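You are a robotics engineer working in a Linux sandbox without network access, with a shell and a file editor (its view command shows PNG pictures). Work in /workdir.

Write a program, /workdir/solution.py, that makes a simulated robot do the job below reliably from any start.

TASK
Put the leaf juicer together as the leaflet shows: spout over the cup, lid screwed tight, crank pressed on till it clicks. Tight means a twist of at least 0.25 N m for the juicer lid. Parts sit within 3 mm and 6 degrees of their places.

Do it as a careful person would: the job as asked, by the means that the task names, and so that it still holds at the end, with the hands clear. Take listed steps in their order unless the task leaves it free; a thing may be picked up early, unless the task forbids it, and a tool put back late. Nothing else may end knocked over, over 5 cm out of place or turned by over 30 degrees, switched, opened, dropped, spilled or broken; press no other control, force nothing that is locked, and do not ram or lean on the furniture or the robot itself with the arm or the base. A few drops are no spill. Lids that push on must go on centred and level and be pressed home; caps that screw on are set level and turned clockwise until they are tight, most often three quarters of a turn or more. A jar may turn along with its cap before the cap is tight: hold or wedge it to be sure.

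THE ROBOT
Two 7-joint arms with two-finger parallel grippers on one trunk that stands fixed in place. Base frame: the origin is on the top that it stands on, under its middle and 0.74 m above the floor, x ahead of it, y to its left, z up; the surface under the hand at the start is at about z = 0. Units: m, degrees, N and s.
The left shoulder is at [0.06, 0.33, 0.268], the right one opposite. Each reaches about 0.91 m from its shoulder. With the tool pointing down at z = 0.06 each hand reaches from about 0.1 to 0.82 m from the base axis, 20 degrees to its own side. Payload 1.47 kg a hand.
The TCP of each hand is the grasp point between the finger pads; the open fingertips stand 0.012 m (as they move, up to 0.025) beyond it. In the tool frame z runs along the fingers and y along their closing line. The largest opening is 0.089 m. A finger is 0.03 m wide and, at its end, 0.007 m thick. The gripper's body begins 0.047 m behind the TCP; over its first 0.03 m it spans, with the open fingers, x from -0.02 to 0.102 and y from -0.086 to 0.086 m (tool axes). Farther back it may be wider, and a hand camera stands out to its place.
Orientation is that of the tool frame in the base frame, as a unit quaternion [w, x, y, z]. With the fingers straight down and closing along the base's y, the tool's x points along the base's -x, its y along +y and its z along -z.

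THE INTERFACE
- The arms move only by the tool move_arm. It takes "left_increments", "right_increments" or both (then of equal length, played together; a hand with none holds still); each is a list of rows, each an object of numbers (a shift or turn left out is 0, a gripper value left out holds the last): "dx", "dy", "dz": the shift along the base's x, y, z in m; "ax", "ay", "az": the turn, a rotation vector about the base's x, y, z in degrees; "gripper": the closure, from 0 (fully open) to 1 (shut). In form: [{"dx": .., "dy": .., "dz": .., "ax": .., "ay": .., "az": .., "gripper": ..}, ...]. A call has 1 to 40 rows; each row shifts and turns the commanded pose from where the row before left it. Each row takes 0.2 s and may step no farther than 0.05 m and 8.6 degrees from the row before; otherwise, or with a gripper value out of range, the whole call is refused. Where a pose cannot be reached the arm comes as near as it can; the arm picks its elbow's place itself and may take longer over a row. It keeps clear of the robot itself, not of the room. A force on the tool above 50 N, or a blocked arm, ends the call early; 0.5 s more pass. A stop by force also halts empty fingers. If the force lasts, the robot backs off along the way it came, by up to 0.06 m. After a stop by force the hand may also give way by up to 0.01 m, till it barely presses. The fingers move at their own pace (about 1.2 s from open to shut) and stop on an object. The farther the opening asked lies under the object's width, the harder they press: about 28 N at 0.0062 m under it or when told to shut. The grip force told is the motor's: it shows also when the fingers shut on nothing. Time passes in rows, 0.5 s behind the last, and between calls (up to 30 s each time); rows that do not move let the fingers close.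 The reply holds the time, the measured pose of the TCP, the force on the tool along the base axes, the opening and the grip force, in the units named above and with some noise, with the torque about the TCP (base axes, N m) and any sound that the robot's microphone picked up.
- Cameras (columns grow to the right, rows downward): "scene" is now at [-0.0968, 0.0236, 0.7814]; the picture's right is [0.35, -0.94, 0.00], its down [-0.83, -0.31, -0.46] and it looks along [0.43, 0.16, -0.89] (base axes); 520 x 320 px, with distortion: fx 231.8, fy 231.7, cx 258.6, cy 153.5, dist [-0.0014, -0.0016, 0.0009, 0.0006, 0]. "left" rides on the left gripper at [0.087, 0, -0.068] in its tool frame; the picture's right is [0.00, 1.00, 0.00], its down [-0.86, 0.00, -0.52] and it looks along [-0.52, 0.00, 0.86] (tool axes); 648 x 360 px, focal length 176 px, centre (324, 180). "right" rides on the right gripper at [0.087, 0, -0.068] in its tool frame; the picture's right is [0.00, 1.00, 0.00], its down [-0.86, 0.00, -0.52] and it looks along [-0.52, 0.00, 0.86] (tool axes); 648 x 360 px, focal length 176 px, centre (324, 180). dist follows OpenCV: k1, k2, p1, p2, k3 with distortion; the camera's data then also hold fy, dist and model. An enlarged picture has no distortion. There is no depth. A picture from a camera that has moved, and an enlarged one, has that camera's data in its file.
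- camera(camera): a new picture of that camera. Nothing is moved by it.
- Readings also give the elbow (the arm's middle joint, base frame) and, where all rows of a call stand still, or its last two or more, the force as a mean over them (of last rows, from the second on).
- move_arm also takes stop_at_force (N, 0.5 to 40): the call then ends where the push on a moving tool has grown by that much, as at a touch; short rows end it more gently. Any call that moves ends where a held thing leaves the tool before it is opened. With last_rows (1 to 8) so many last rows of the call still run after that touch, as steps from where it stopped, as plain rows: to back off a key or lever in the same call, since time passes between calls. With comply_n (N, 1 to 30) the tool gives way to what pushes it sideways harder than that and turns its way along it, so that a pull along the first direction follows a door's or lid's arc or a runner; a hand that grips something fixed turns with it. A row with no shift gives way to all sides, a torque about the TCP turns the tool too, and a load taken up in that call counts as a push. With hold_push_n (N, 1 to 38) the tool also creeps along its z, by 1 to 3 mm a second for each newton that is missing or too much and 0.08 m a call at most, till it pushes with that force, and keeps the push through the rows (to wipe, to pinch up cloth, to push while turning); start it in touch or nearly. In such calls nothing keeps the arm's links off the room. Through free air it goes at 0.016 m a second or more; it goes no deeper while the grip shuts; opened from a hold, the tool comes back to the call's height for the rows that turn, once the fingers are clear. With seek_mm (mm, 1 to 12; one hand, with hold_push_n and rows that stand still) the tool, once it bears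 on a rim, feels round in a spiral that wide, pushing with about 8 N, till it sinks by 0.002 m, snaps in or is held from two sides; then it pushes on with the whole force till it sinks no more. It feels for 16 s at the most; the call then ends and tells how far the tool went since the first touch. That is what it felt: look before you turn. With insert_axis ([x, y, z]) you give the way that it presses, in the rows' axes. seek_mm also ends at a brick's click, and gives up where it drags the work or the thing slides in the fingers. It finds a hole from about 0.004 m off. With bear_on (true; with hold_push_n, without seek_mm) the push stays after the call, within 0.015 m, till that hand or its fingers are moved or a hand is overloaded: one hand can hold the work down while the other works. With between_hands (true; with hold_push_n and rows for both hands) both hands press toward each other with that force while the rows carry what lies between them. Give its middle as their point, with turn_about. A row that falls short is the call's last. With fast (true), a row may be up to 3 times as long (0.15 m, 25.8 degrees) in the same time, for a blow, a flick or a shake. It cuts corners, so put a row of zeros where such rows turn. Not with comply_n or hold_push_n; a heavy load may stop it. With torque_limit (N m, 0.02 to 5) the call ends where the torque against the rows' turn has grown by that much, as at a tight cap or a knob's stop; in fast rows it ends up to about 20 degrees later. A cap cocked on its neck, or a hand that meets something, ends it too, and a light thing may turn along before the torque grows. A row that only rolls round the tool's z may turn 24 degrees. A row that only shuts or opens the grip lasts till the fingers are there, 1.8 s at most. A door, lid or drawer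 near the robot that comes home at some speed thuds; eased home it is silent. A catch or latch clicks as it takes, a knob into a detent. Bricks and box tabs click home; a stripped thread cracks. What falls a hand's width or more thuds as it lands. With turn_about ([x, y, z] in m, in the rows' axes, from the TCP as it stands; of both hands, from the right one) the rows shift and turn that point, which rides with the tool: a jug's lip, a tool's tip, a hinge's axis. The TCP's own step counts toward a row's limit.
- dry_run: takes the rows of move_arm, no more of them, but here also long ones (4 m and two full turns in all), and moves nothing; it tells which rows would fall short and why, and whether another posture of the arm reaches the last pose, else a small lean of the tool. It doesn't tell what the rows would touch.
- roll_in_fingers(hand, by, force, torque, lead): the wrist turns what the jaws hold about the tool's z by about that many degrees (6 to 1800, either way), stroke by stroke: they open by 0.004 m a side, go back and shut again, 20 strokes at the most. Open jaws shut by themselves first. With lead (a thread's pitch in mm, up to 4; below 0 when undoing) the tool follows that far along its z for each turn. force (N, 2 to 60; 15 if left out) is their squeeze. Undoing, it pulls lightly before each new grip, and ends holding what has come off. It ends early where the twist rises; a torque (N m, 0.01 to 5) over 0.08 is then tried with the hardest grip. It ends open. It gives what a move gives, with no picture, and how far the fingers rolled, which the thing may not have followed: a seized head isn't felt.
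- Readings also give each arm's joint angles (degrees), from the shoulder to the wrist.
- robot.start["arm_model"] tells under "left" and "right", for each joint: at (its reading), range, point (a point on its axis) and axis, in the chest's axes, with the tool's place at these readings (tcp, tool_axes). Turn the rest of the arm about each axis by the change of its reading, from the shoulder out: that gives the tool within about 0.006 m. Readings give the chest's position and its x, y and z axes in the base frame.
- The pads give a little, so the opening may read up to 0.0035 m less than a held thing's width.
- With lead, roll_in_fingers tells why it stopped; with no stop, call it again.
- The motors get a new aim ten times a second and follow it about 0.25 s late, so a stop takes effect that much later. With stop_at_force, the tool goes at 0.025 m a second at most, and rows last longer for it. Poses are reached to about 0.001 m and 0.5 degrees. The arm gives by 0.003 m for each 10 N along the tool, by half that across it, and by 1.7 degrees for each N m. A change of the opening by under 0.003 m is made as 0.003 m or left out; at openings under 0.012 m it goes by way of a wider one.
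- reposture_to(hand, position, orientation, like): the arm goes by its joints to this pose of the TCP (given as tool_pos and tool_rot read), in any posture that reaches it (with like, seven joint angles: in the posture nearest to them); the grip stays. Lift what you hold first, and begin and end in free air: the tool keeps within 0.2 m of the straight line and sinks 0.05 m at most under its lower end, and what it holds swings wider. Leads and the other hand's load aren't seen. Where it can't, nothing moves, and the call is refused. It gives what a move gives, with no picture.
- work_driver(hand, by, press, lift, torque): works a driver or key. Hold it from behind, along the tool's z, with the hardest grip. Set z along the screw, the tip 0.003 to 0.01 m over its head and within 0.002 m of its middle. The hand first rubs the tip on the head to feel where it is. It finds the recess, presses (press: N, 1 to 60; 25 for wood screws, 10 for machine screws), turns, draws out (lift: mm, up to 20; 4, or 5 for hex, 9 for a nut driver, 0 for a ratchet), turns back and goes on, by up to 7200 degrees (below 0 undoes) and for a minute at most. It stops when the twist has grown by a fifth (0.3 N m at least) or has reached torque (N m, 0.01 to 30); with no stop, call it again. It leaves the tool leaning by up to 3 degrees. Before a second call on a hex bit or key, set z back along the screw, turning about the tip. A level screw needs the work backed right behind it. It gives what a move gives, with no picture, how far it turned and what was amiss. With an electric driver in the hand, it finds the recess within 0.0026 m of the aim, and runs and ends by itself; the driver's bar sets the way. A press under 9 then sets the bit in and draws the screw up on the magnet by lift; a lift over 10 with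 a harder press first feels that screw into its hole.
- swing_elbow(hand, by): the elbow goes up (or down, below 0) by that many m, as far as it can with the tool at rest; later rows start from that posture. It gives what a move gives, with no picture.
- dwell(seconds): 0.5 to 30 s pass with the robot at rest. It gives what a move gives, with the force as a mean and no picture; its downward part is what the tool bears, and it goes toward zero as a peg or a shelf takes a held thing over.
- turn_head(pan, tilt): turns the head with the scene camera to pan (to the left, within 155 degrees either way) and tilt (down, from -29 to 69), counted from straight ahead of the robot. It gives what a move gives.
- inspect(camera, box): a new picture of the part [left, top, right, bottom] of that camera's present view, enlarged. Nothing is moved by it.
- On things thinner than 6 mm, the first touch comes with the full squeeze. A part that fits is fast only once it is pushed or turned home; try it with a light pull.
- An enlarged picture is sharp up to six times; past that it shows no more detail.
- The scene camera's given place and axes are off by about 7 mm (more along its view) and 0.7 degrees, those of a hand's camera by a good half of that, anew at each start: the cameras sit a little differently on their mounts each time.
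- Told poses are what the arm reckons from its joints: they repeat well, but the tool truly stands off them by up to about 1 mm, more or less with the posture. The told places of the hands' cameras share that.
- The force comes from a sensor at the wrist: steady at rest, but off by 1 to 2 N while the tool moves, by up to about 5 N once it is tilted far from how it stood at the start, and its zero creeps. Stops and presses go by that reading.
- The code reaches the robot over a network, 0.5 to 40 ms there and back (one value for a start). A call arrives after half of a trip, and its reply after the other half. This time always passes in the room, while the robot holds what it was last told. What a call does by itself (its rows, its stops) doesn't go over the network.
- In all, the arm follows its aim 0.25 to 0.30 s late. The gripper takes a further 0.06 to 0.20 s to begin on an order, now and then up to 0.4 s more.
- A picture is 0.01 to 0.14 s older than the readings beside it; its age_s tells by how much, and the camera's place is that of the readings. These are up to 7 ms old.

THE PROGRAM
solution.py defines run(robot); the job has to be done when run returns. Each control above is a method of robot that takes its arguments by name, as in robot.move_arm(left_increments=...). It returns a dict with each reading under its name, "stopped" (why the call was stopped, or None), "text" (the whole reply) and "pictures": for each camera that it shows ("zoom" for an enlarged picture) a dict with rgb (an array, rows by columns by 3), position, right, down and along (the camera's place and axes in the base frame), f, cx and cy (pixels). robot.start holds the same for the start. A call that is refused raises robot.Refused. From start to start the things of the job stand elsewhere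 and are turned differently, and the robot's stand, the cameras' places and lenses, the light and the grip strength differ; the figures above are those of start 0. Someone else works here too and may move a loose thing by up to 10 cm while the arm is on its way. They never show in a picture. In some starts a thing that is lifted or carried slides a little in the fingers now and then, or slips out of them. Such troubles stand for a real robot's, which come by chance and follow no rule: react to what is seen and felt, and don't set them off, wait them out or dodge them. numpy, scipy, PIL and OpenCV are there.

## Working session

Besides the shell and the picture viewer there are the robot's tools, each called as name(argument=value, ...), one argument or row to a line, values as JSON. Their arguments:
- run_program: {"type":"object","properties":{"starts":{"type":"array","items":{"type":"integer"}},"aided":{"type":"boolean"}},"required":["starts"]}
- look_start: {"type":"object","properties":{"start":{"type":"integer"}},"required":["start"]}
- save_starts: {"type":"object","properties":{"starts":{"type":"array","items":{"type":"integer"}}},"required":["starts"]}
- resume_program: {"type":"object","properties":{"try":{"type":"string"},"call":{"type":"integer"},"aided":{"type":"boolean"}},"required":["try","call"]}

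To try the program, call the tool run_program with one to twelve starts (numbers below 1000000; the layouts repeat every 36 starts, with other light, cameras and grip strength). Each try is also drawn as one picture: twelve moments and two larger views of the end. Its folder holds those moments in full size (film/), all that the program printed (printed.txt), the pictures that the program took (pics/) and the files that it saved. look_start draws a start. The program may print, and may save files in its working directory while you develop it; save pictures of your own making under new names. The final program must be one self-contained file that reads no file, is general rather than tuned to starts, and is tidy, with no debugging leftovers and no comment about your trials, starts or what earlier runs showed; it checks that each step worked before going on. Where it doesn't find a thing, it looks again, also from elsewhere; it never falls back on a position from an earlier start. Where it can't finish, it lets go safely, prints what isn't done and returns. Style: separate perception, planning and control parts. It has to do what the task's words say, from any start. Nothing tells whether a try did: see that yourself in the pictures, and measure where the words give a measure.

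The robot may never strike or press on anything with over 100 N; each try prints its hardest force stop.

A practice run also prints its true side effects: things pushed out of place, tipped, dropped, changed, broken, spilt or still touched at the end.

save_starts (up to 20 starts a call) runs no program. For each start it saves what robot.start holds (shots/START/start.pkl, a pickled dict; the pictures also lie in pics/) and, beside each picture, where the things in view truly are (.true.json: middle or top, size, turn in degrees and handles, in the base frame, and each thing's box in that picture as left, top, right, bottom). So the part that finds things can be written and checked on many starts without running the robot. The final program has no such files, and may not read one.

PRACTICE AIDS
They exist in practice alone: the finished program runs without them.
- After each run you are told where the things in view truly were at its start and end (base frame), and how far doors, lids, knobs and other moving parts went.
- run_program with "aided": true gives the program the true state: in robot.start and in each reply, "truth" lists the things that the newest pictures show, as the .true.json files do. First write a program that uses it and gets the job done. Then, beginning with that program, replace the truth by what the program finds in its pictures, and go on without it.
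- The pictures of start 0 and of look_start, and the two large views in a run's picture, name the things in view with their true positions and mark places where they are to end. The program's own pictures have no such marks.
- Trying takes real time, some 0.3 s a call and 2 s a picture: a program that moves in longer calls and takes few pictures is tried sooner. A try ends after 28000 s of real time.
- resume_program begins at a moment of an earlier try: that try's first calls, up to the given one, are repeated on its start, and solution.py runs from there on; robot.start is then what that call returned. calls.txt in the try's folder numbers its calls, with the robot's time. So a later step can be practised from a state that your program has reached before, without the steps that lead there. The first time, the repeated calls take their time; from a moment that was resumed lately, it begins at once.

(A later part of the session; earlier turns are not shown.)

View /workdir/tmp/a.png

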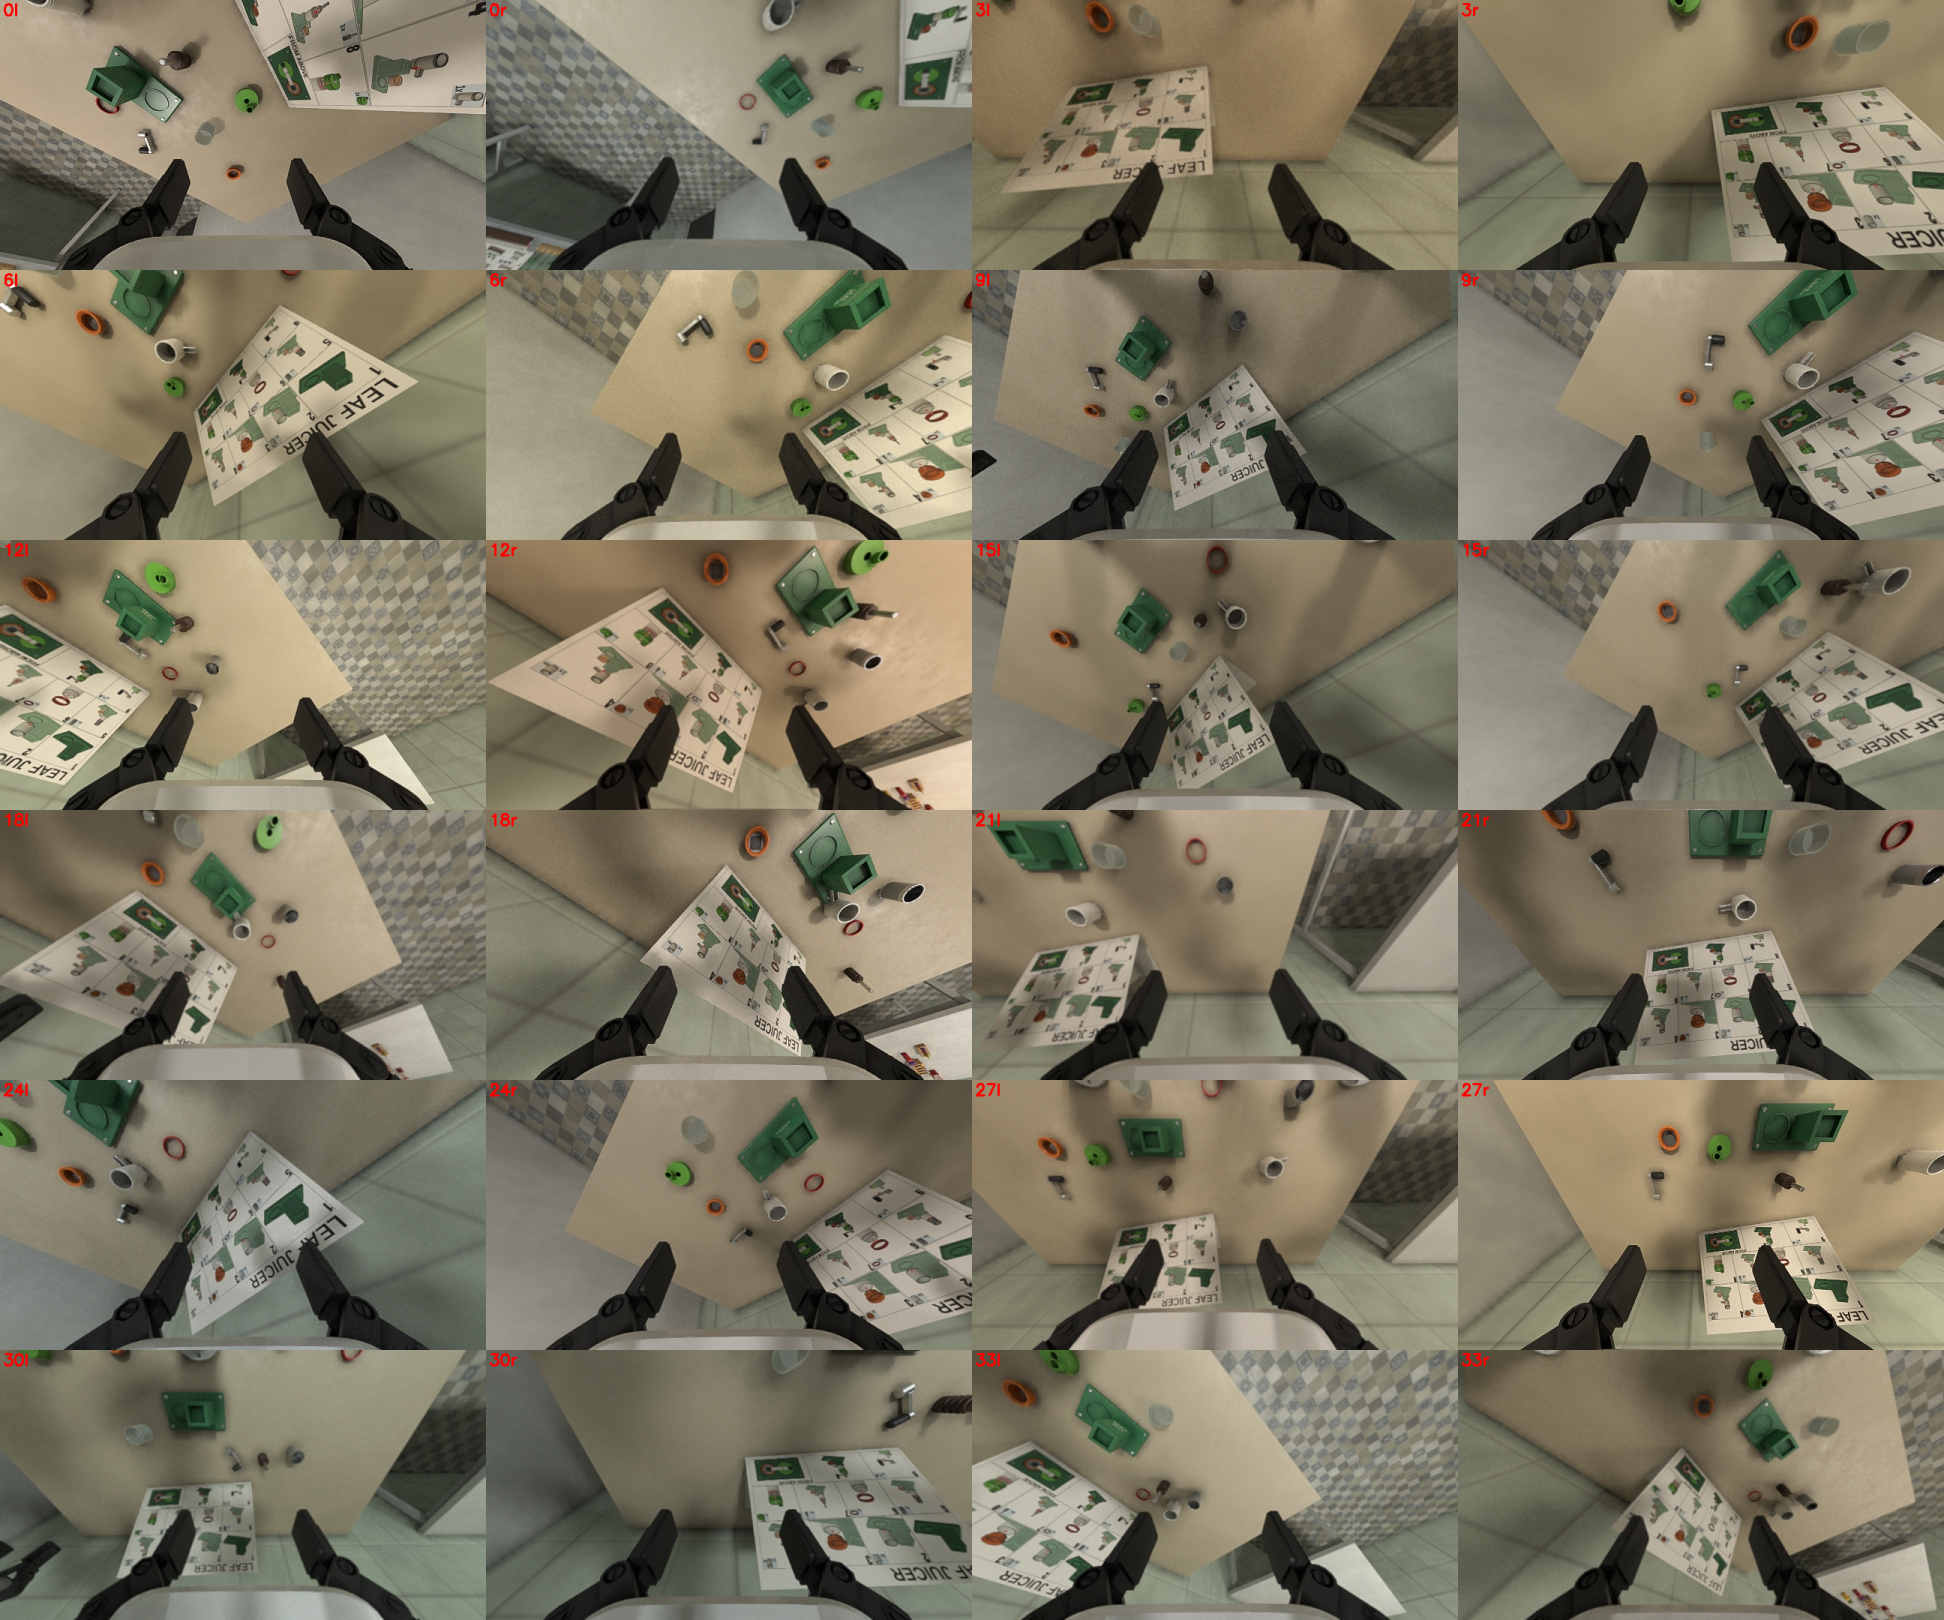

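```bash
cd /workdir; ls; ls src dev tmp runs; cat src/10_geometry.py
```

```text
dev
pics
runs
shots
solution.py
src
start0
tmp
dev:
e1.py
e10.py
e11.py
e2.py
e3.py
e4.py
e5.py
e6.py
e7.py
e8.py
e9.py
kin0.py
mk.sh
mont.py
off.py
xlib.py

runs:
002_start1
004_start1
005_start27
006_start27
007_start27
008_start27
009_start27
010_start27
011_start27
012_start27
013_start27
014_start27
015_start27

src:
10_geometry.py
20_models.py
30_views.py
50_arm.py

tmp:
a.png
b.png
c.png
c1.py
d.png
e.png
f.png
f1.py
f1b.py
f2.py
f3.py
f4.py
f5.py
f6.py
f7.py
k.py
k2.py
layouts.txt
o.py
o2.py
o3.py
o4.py
par1.pkl
par2.pkl
par3.pkl
sheet.py
sheet0.png
sheet1.png
sheet2.png
"""Puts the leaf juicer together with two arms.

The parts of the program, in order: geometry, models of the things and of the robot, perception,
planning, control, and the job itself.
"""

import collections
import dataclasses
import functools
import heapq
import itertools

import cv2
import numpy as np
from scipy.spatial.transform import Rotation

MM = 0.001
X_AXIS, Y_AXIS, Z_AXIS = np.eye(3)
SIDES = ("left", "right")


class Trouble(Exception):
    """A step didn't work out."""


# ======================================================================================
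# Geometry: poses are 4 x 4 matrices, lengths are metres, angles are degrees
# ======================================================================================

def pose(position=(0, 0, 0), rotation=None):
    result = np.eye(4)
    result[:3, 3] = position
    if rotation is not None:
        result[:3, :3] = rotation
    return result


def shift(x=0.0, y=0.0, z=0.0):
    return pose((x, y, z))


def turn(axis, angle):
    return pose(rotation=Rotation.from_rotvec(np.multiply(axis, angle), degrees=True).as_matrix())


def flat_pose(x, y, z=0.0, yaw=0.0):
    """A level pose, or an array of them if any argument is an array."""
    x, y, z, yaw = np.broadcast_arrays(x, y, z, np.radians(yaw))
    result = np.tile(np.eye(4), (*x.shape, 1, 1))
    result[..., :3, 3] = np.stack([x, y, z], -1)
    result[..., 0, 0] = result[..., 1, 1] = np.cos(yaw)
    result[..., 1, 0], result[..., 0, 1] = np.sin(yaw), -np.sin(yaw)
    return result


def inverse(frame):
    return pose(-frame[:3, :3].T @ frame[:3, 3], frame[:3, :3].T)


def apply(frame, points):
    """Points carried by a pose, or by each of an array of poses."""
    if frame.ndim == 2:
        return np.asarray(points) @ frame[:3, :3].T + frame[:3, 3]
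    return points @ frame[:, :3, :3].transpose(0, 2, 1) + frame[:, None, :3, 3]


def twist_pose(twist):
    """Pose of a small motion: three shifts, then a rotation vector in radians."""
    return pose(twist[:3], Rotation.from_rotvec(twist[3:]).as_matrix())


def twist_of(frame):
    return np.r_[frame[:3, 3], Rotation.from_matrix(frame[:3, :3]).as_rotvec()]


def yaw_of(frame):
    return np.degrees(np.arctan2(frame[..., 1, 0], frame[..., 0, 0]))


def tilt_of(frame):
    return np.degrees(np.arccos(np.clip(frame[..., 2, 2], -1, 1)))


def angle_between(first, second):
    return np.degrees(Rotation.from_matrix(first[:3, :3].T @ second[:3, :3]).magnitude())


def distance(first, second):
    return np.linalg.norm(first[:3, 3] - second[:3, 3])


def wrap(angle):
    return (angle + 180.0) % 360.0 - 180.0


def unit(vectors):
    return vectors / (np.linalg.norm(vectors, axis=-1, keepdims=True) + 1e-12)


def grid(*axes):
    """All combinations of the values on these axes, one row each."""
    return np.stack(np.meshgrid(*axes, indexing="ij"), -1).reshape(-1, len(axes))


class Lathe:
    """A solid of revolution about a line along z, from its (radius, z) profile in mm.

    The profile runs up the outside first. Only the corners listed in `creases` show as edges.
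    """

    def __init__(self, profile, paint=None, at=(0, 0), creases=None):
        self.profile, self.paint = np.array(profile, float) * MM, paint
        self.origin = np.array([*at, 0.0]) * MM
        chosen = range(len(profile)) if creases is None else creases
        self.circles = sorted({tuple(self.profile[i]) for i in chosen if self.profile[i, 0] > 0})

    def edges(self, eye, spacing):
        """Points, tangents and outward nudges along the creases and the outline seen from eye."""
        found = []
        for radius, z in self.circles:
            phi = np.linspace(0, 2 * np.pi, int(2 * np.pi * radius / spacing) + 4, endpoint=False)
            radial = np.c_[np.cos(phi), np.sin(phi), 0 * phi]
            found.append((radius * radial + z * Z_AXIS, np.c_[-radial[:, 1], radial[:, 0], 0 * phi], 0 * radial))
        eye = eye - self.origin
        for (r0, z0), (r1, z1) in zip(self.profile, self.profile[1:]):
            if z1 - z0 < 2 * MM:
                continue
            cosine = (r0 + (r1 - r0) / (z1 - z0) * (eye[2] - z0)) / (np.hypot(*eye[:2]) + 1e-9)
            if abs(cosine) >= 1:
                continue
            count = int((z1 - z0) / spacing) + 1
            share = (np.arange(count)[:, None] + 0.5) / count
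            for side in (-1, 1):
                phi = np.arctan2(eye[1], eye[0]) + side * np.arccos(cosine)
                radial = np.array([np.cos(phi), np.sin(phi), 0])
                foot, along = r0 * radial + z0 * Z_AXIS, (r1 - r0) * radial + (z1 - z0) * Z_AXIS
                found.append((foot + share * along, np.tile(unit(along), (count, 1)),
                              np.tile(0.2 * MM * radial, (count, 1))))
        return [(points + self.origin, tangents, nudges) for points, tangents, nudges in found]

    def first_hit(self, starts, rays, beyond):
        """How far each unit ray runs until it meets the surface, farther than `beyond`."""
        starts = starts - self.origin
        nearest = np.full(len(rays), np.inf)
        aa = (rays[:, :2] ** 2).sum(1)
        ab = (rays[:, :2] * starts[:, :2]).sum(1)
        bb = (starts[:, :2] ** 2).sum(1)
        with np.errstate(divide="ignore", invalid="ignore"):
            for (r0, z0), (r1, z1) in zip(self.profile, self.profile[1:]):
                if abs(z1 - z0) < 1e-7:
                    t = (z0 - starts[:, 2]) / rays[:, 2]
                    squared = aa * t * t + 2 * ab * t + bb
                    hits = [(t, (squared >= min(r0, r1) ** 2) & (squared <= max(r0, r1) ** 2))]
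                else:
                    slope = (r1 - r0) / (z1 - z0)
                    width, growth = r0 + slope * (starts[:, 2] - z0), slope * rays[:, 2]
                    a, b = aa - growth ** 2, ab - width * growth
                    root = np.sqrt(b * b - a * (bb - width ** 2))
                    hits = [(t, abs(starts[:, 2] + t * rays[:, 2] - (z0 + z1) / 2) <= abs(z1 - z0) / 2)
                            for t in ((-b - root) / a, (-b + root) / a)]
                for t, inside in hits:
                    nearest = np.where(inside & (t > beyond) & (t < nearest), t, nearest)
        return nearest

    def gap(self, points):
        """How far points lie outside the cylinder round this solid; below zero inside it."""
        (_, low), (radius, high) = self.profile.min(0), self.profile.max(0)
        aside = np.hypot(points[..., 0] - self.origin[0], points[..., 1] - self.origin[1]) - radius
        above = abs(points[..., 2] - (low + high) / 2) - (high - low) / 2
        return np.hypot(np.maximum(aside, 0), np.maximum(above, 0)) + np.minimum(np.maximum(aside, above), 0)

    def skin(self, spacing):
        points = []
        for (r0, z0), (r1, z1) in zip(self.profile, self.profile[1:]):
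            for share in np.linspace(0, 1, int(np.hypot(r1 - r0, z1 - z0) / spacing) + 2):
                radius, z = r0 + share * (r1 - r0), z0 + share * (z1 - z0)
                phi = np.linspace(0, 2 * np.pi, 4 * int(np.pi / 2 * radius / spacing + 1), endpoint=False)
                points.append(np.c_[radius * np.cos(phi), radius * np.sin(phi), z + 0 * phi])
        return np.unique(np.round(np.vstack(points) + self.origin, 6), axis=0)


class Block:
    """A box from its x, y and z spans in mm. Its edges along the axes in `creases` show."""

    def __init__(self, x, y, z, paint=None, creases=""):
        self.low, self.high = np.sort(np.array([x, y, z], float)).T * MM
        self.paint, self.creases = paint, creases

    def edges(self, eye, spacing):
        lines = [[corner, np.where(np.arange(3) == axis, self.high, corner)]
                 for axis in map("xyz".index, self.creases)
                 for corner in grid(*zip(self.low, self.high)) if corner[axis] == self.low[axis]]
        return Lines(*np.divide(lines, MM)).edges(eye, spacing)

    def first_hit(self, starts, rays, beyond):
        with np.errstate(divide="ignore", invalid="ignore"):
            low, high = (self.low - starts) / rays, (self.high - starts) / rays
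            enter, leave = np.minimum(low, high).max(1), np.maximum(low, high).min(1)
        return np.where((leave > enter) & (leave > beyond), np.maximum(enter, beyond), np.inf)

    def gap(self, points):
        outside = np.maximum(self.low - points, points - self.high)
        return np.linalg.norm(np.maximum(outside, 0), axis=-1) + np.minimum(outside.max(-1), 0)

    def skin(self, spacing):
        points = grid(*[np.linspace(a, b, int((b - a) / spacing) + 2) for a, b in zip(self.low, self.high)])
        return points[((points == self.low) | (points == self.high)).any(1)]


class Balls:
    """Spheres, from their centres and radii in metres."""

    def __init__(self, centres, radii):
        self.centres, self.radii = centres, radii

    def first_hit(self, starts, rays, beyond):
        along = rays @ self.centres.T - (rays * starts).sum(1, keepdims=True)
        squared = (starts ** 2).sum(1, keepdims=True) - 2 * starts @ self.centres.T + (self.centres ** 2).sum(1)
        inside = along ** 2 - squared + self.radii ** 2
        return np.where((inside > 0) & (along > beyond), along - np.sqrt(abs(inside)), np.inf).min(1)

    def gap(self, points):
        squared = (points ** 2).sum(-1, keepdims=True) - 2 * points @ self.centres.T + (self.centres ** 2).sum(1)
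        return (np.sqrt(abs(squared)) - self.radii).min(-1)


class Lines:
    """Straight edges that belong to no solid of their own, as runs of corners in mm."""

    def __init__(self, *runs):
        self.ends = [(np.multiply(a, MM), np.multiply(b, MM)) for run in runs for a, b in zip(run, run[1:])]

    def edges(self, eye, spacing):
        found = []
        for start, end in self.ends:
            count = int(np.linalg.norm(end - start) / spacing) + 1
            points = start + (np.arange(count)[:, None] + 0.5) / count * (end - start)
            found.append((points, np.tile(unit(end - start), (count, 1)), 0 * points))
        return found


class Shape:
    """Solids that move as one. A clear shape hides nothing, not even its own far edges."""

    def __init__(self, *solids, lines=None, clear=False):
        self.solids, self.clear = solids, clear
        self.drawn = solids + ((lines,) if lines else ())

    def first_hit(self, frame, starts, rays, beyond=0.0):
        """For each solid, how far the rays run until they meet it."""
        starts, rays = apply(inverse(frame), starts), rays @ frame[:3, :3]
        starts = np.broadcast_to(starts, rays.shape)
        return np.array([solid.first_hit(starts, rays, beyond) for solid in self.solids])

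    def gap(self, frame, points):
        local = apply(inverse(frame), points)
        return np.min([solid.gap(local) for solid in self.solids], axis=0)

    def visible_edges(self, eye, spacing):
        """Edge points and their tangents that the shape doesn't hide from an eye in its own frame."""
        pieces = [piece for solid in self.drawn for piece in solid.edges(eye, spacing)]
        points, tangents, nudges = map(np.vstack, zip(*pieces))
        if self.clear:
            return points, tangents
        starts = points + nudges
        seen = np.isinf(self.first_hit(np.eye(4), starts, unit(eye - starts), 0.3 * MM)).all(0)
        return points[seen], tangents[seen]

    def visible_patches(self, eye, count=14):
        """Points spread evenly over what an eye in the shape's frame sees of it, and their paints."""
        across = unit(np.cross(self.middle - eye, [0.01, 0.02, 1]))
        upward = unit(np.cross(across, self.middle - eye))
        steps = grid(*[np.linspace(-self.radius, self.radius, count)] * 2)
        rays = unit(self.middle + steps @ [across, upward] - eye)
        hits = self.first_hit(np.eye(4), eye, rays)
        met = np.isfinite(hits).any(0)
        paints = np.array([solid.paint for solid in self.solids])[hits.argmin(0)]
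        return eye + rays[met] * hits.min(0)[met, None], paints[met]

    def skin(self):
        return np.vstack([solid.skin(14 * MM) for solid in self.solids])

    def middle(self):
        return (self.skin.min(0) + self.skin.max(0)) / 2

    def radius(self):
        return np.linalg.norm(self.skin - self.middle, axis=1).max()
```

```bash
cd /workdir; cat src/20_models.py; cat src/30_views.py; cat src/50_arm.py
```

```text
# ======================================================================================
# Models: the robot's body, the furniture and the juicer's parts (sizes in mm)
# ======================================================================================

WIDEST = 0.0888
TOOL_DOWN = turn(Y_AXIS, 180)
CAMERA_MOUNT = shift(0.087, 0, -0.068) @ turn(Y_AXIS, -31.13) @ turn(Z_AXIS, 90)
ARM_FOOT = Shape(Lathe([(0, 0), (64, 0), (64, 14), (0, 14)]), Block((-105, 0), (-25, 25), (10, 60)))
MAST = Shape(Lathe([(0, 0), (50, 0), (50, 88), (0, 88)]), Block((-160, 73), (-26, 26), (88, 107)),
             Lathe([(0, 107), (17, 107), (17, 700), (0, 700)], at=(-2, 0)),
             Block((-170, 30), (-80, 80), (700, 900)))

# Rods that fill out the right arm when it stands straight up: link, both ends measured from the
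# shoulder, radius. The left arm is its mirror image.
ARM_RODS = (
    (0, (0, 0, -250), (0, 0, -130), 49),
    (1, (0, 0, -110), (0, 0, 0), 52),
    (2, (0, 82, 0), (0, 82, 50), 52),
    (2, (0, 70, 80), (0, 0, 130), 50),
    (2, (0, 0, 130), (0, 0, 190), 48),
    (3, (0, 0, 190), (52, -20, 293), 50),
    (4, (52, 55, 293), (-25, 50, 380), 48),
    (4, (-25, 30, 400), (-25, 0, 450), 46),
    (5, (-25, 0, 450), (-25, 0, 540), 44),
    (5, (-25, 30, 570), (-25, 50, 636), 40),
    (6, (-25, -15, 636), (-101, 0, 636), 42),
    (6, (-101, 0, 610), (-101, 0, 690), 42),
    (7, (-101, 0, 715), (-101, 0, 730), 47),
)


def fingertip(opening):
    """How far the fingertips stand beyond the tool's centre point at this opening."""
    return np.sqrt(0.055 ** 2 - (opening / 2 - 0.0089) ** 2) - 0.03004


@functools.cache
def gripper(opening_mm):
    """The hand with its camera, in the tool's frame."""
    half, tip = opening_mm / 2, fingertip(opening_mm * MM) / MM
    fingers = [Block((-width, width), (side * inner, side * outer), span) for side in (1, -1)
               for width, inner, outer, span in ((16, half, half + 7, (tip - 41, tip)),
                                                 (9.5, half + 7, half + 14, (tip - 42, tip - 9)),
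                                                 (16, half + 3, half + 22, (tip - 62, tip - 36)),
                                                 (8, half + 15, 60 + 0.64 * half, (-88, tip - 52)))]
    return Shape(*fingers, Block((-28, 28), (-53, 53), (-100, -46)), Block((-38, 38), (-50, 50), (-150, -100)),
                 Block((-59, -30), (-17, 17), (-119, -82)), Block((35, 80), (-6, 6), (-126, -85)),
                 Block((74, 111), (-15, 15), (-99, -63)))


def finger_outline(opening):
    """The fingers' edges that the hand's own camera sees against the background."""
    tip, runs = fingertip(opening) / MM, []
    for side in (1, -1):
        for run in ([(16.7, 7.05, -4), (16.7, 7.05, -9)], [(9.4, 13.75, -16), (9.4, 13.75, -34)],
                    [(13, 3.5, 1.3), (13, 6.5, 1.3)], [(9, 0, -2.2), (-9, 0, -2.2)],
                    [(-13.9, 0.15, -7), (-13.9, 0.15, -34)]):
            runs.append([(x, side * (opening / MM / 2 + y), tip + z) for x, y, z in run])
    return Shape(lines=Lines(*runs), clear=True)


def square(half, z):
    return [(half, half, z), (-half, half, z), (-half, -half, z), (half, -half, z), (half, half, z)]


BASE = Shape(
    Block((-60, 116), (-50, 50), (2.2, 9), "pine", "xy"), Block((-57, 113), (-47, 47), (0, 12), "pine"),
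    Block((-27, 27), (-27, 27), (12, 78), "pine"),
    *[Block(x, y, (78, 90), "pine") for side in ((19, 27), (-19, -27)) for x, y in ((side, (-27, 27)), ((-27, 27), side))],
    Lathe([(30.8, 12), (30.8, 15.6), (27.05, 15.6), (27.05, 12)], "pine", at=(66.7, 0)),
    *[Lathe([(4.5, 12), (2.9, 14.8), (0, 14.8)], "steel", at=(x, y), creases=[1]) for x in (-48, 104) for y in (-38, 38)],
    lines=Lines(square(27, 90), square(19, 90), square(19, 78), square(27, 12),
                *[[(x, y, 12), (x, y, 90)] for x in (-27, 27) for y in (-27, 27)]))
CUP = Shape(Lathe([(0, 0), (26, 0), (26, 52), (24.2, 52), (24.6, 2.4), (0, 2.4)], "glass"), clear=True)
SIEVE = Shape(Lathe([(0, 0), (20.2, 0), (22.2, 2.8), (22.2, 3.2), (0, 3.2)], "steel", creases=[1, 2]),
              Lathe([(22.2, 3.2), (22.2, 14), (26.75, 14), (26.75, 24), (23.6, 24), (19.5, 20), (19.5, 3.2)], "orange",
                    creases=range(1, 7)))
BOWL = Shape(Lathe([(0, 13.5), (26, 13.5), (26, 70), (23.75, 70), (22.5, 68.7), (22.5, 18.4), (0, 18.4)], "white"),
             Block((-17.85, 17.85), (-17.85, 17.85), (0, 13.5), "white", "xyz"),
             Block((24, 58.2), (-7, 7), (14.5, 16.5), "white"),
             *[Block((24, 58.2), y, (14.5, 25.7), "white", "xy") for y in ((5.2, 7), (-5.2, -7))])
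BASKET = Shape(Lathe([(0, 0), (19.8, 0), (21.8, 2), (21.8, 50.5), (21.8, 61), (20.25, 61)], "steel"),
               Lathe([(20.25, 61), (19, 59.7), (19, 2.7), (0, 2.7)], "dim", creases=[1, 2]))
RING = Shape(Lathe([(26, 0), (26, 9.8), (22.75, 9.8), (22.75, 0), (26, 0)], "red"))
AUGER = Shape(Lathe([(0, 0), (15, 0), (17.6, 2.1), (17.6, 50), (13.6, 50), (13.6, 55.4), (0, 55.4)], "brown",
                    creases=[1, 2, 5]),
              Lathe([(6, 55.4), (6, 103.1), (4.2, 105), (0, 105)], "steel"))
LID = Shape(Lathe([(26.7, 22.5), (26.7, 0), (30.2, 0), (30.2, 25.5), (7, 25.5), (7, 22.5), (26.7, 22.5)], "lime"),
            Lathe([(9.2, 25.5), (9.2, 42.8), (7.4, 42.8), (7.4, 25.5)], "lime", at=(-19.2, 0), creases=[0, 1, 2]))
CRANK = Shape(Lathe([(6.6, 15), (6.6, 0), (11, 0), (11, 19), (9.5, 20.6), (0, 20.6)], "steel", creases=[1, 2, 3, 4]),
              Block((8, 57), (-7.4, 7.4), (0.2, 5.8), "steel", "x"),
              Lathe([(0, 0), (11, 0), (11, 7.3), (0, 7.3)], "steel", at=(65, 0)),
              Lathe([(8.2, 7.3), (11, 12.9), (11, 39.2), (8, 42.2), (0, 42.2)], "black", at=(65, 0)))


# ======================================================================================
# Perception: pictures, and fitting shapes to their edges
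# ======================================================================================

class Lens:
    """How a camera truly sits, relative to the place that is told for it."""

    def __init__(self):
        self.correction = np.eye(4)


class View:
    """A picture with its camera, and with the robot's solids that may hide things in it."""

    def __init__(self, picture, lens, screens=()):
        axes = np.column_stack([picture["right"], picture["down"], picture["along"]])
        self.told = pose(picture["position"], Rotation.from_matrix(axes).as_matrix())
        self.lens, self.screens = lens, list(screens)
        self.rgb = np.asarray(picture["rgb"])
        self.size = np.array(self.rgb.shape[1::-1])
        self.focal = np.array([picture["f"], picture.get("fy") or picture["f"]])
        self.centre = np.array([picture["cx"], picture["cy"]]) - 0.5
        self.tones = cv2.GaussianBlur(np.log(self.rgb.astype(np.float32) + 25), (0, 0), 0.8)
        self._grain = {}

    @property
    def frame(self):
        return self.told @ self.lens.correction

    @property
    def eye(self):
        return self.frame[:3, 3]

    def project(self, points):
        local = apply(inverse(self.frame), points)
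        return local[..., :2] / np.maximum(local[..., 2:], 1e-3) * self.focal + self.centre

    def rays(self, pixels):
        flat = (np.asarray(pixels) - self.centre) / self.focal
        return unit(np.concatenate([flat, np.ones_like(flat[..., :1])], -1)) @ self.frame[:3, :3].T

    def on_plane(self, pixels, z=0.0):
        rays = self.rays(pixels)
        return self.eye + rays * (z - self.eye[2]) / np.minimum(rays[..., 2:], -1e-3)

    def shows(self, pixels, margin=2):
        return ((pixels >= margin) & (pixels < self.size - 1 - margin)).all(-1)

    def pixel_size(self, point):
        return max(apply(inverse(self.frame), point)[2], 0.02) / self.focal[0]

    def normals(self, points, tangents):
        """Pixels of edge points, and the directions across the edges there."""
        pixels = self.project(points)
        along = unit(self.project(points + 0.1 * MM * tangents) - pixels)
        return pixels, np.stack([-along[..., 1], along[..., 0]], -1)

    def grain(self, blur):
        """Edge directions as doubled angles: of length near 1 on a clear edge, near 0 on a plain area."""
        if blur not in self._grain:
            dx, dy = (cv2.Sobel(self.tones, cv2.CV_32F, *order, scale=0.125) for order in ((1, 0), (0, 1)))
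            xx, xy, yy = (cv2.GaussianBlur((a * b).sum(2), (0, 0), 0.7) for a, b in ((dx, dx), (dx, dy), (dy, dy)))
            floor = max(4 * float(np.median(xx + yy)), 1e-4)
            field = np.dstack([xx - yy, 2 * xy]) / (xx + yy + floor)[..., None]
            self._grain[blur] = cv2.GaussianBlur(field, (0, 0), blur) if blur else field
        return self._grain[blur]

    def edge_support(self, pixels, normals, blur=0):
        """How well the picture's edges agree with these, from -1 to 1; 0 outside the picture."""
        inside = self.shows(pixels)
        index = np.where(inside[..., None], np.rint(pixels), 0).astype(int)
        grain = self.grain(blur)[index[..., 1], index[..., 0]]
        nx, ny = normals[..., 0], normals[..., 1]
        return inside * (grain[..., 0] * (nx * nx - ny * ny) + grain[..., 1] * 2 * nx * ny)

    def nearest_edges(self, pixels, normals, reach):
        """Offsets along the normals to the best edge within reach (in pixels), and how clear each is."""
        offsets = np.arange(-reach - 1.5, reach + 1.6, 0.5)
        tangents = np.c_[normals[:, 1], -normals[:, 0]]
        profile = 0
        for aside in (-2, 0, 2):
            grid = ((pixels + aside * tangents)[:, None] + offsets[:, None] * normals[:, None]).astype(np.float32)
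            profile = profile + cv2.remap(self.tones, grid, None, cv2.INTER_CUBIC, borderMode=cv2.BORDER_REPLICATE) / 3
        slope = np.linalg.norm(profile[:, 2:] - profile[:, :-2], axis=2)
        before, here, after = slope[:, :-2], slope[:, 1:-1], slope[:, 2:]
        clarity = here ** 2 / (here ** 2 + 0.02 ** 2)
        merit = ((here >= before) & (here > after)) * clarity * here ** 0.25 / (1 + (offsets[2:-2] / reach) ** 2)
        rows, best = np.arange(len(pixels)), merit.argmax(1)
        a, b, c = before[rows, best], here[rows, best], after[rows, best]
        fine = np.clip(0.25 * (c - a) / np.maximum(2 * b - a - c, 1e-6), -0.25, 0.25)
        return offsets[2:-2][best] + fine, clarity[rows, best] * (merit[rows, best] > 0)


# ======================================================================================
# Planning: the arms' kinematics
# ======================================================================================

# Rods that fill out the right arm when it stands straight up: link, both ends measured from the
# shoulder, radius (mm). The left arm is its mirror image.
ARM_RODS = (
    (0, (0, 0, -250), (0, 0, -130), 52),
    (1, (0, 0, -110), (0, 0, 0), 52),
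    (2, (0, 85, 0), (0, 85, 50), 52),
    (2, (0, 70, 80), (0, 0, 130), 50),
    (2, (0, 0, 130), (0, 0, 190), 50),
    (3, (0, 0, 190), (52, 30, 293), 50),
    (4, (52, -60, 293), (-25, -50, 380), 50),
    (4, (-25, -30, 400), (-25, 0, 450), 46),
    (5, (-25, 0, 450), (-25, 0, 560), 44),
    (5, (-25, 30, 570), (-25, 50, 636), 42),
    (6, (-25, -20, 636), (-101, 0, 636), 44),
    (6, (-101, 0, 620), (-101, 0, 700), 44),
    (7, (-101, 0, 720), (-101, 0, 760), 44),
)


class Arm:
    """One arm's chain. Postures are rows of seven joint angles in radians."""

    def __init__(self, model, chest):
        points = apply(chest, model["point"])
        self.axes = unit(np.array(model["axis"])) @ chest[:3, :3].T
        self.home = chest @ pose(model["tcp"], Rotation.from_matrix(np.transpose(model["tool_axes"])).as_matrix())
        for joint, angle in enumerate(model["at"]):
            undo = pose(points[joint]) @ turn(self.axes[joint], -angle) @ pose(-points[joint])
            points[joint:], self.home = apply(undo, points[joint:]), undo @ self.home
            self.axes[joint:] = self.axes[joint:] @ undo[:3, :3].T
        self.points, self.shoulder = points, points[1]
        self.handed = np.sign(self.axes[0, 2])
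        self.limits = np.radians(model["range"]).T
        self.skews = np.cross(np.eye(3), self.axes[:, None])
        balls = [(link, self.shoulder + np.multiply(place, (MM, self.handed * MM, MM)), radius * MM)
                 for link, start, end, radius in ARM_RODS
                 for place in np.linspace(start, end, int(np.linalg.norm(np.subtract(end, start)) / 35) + 2)]
        self.ball_links, self.ball_centres, self.ball_radii = map(np.array, zip(*balls))

    def links(self, postures):
        """How each link has moved from where it is when the arm stands straight up."""
        moved = np.tile(np.eye(4), (len(postures), 8, 1, 1))
        angles = postures[:, :, None, None]
        spins = np.eye(3) + np.sin(angles) * self.skews + (1 - np.cos(angles)) * (self.skews @ self.skews)
        moved[:, 1:, :3, :3] = spins
        moved[:, 1:, :3, 3] = self.points - (spins @ self.points[..., None])[..., 0]
        for joint in range(1, 7):
            moved[:, joint + 1] = moved[:, joint] @ moved[:, joint + 1]
        return moved

    def tool(self, postures):
        return self.links(postures)[:, 7] @ self.home

    def balls(self, postures):
        moved = self.links(postures)[:, self.ball_links]
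        return (moved[..., :3, :3] @ self.ball_centres[..., None])[..., 0] + moved[..., :3, 3]
```

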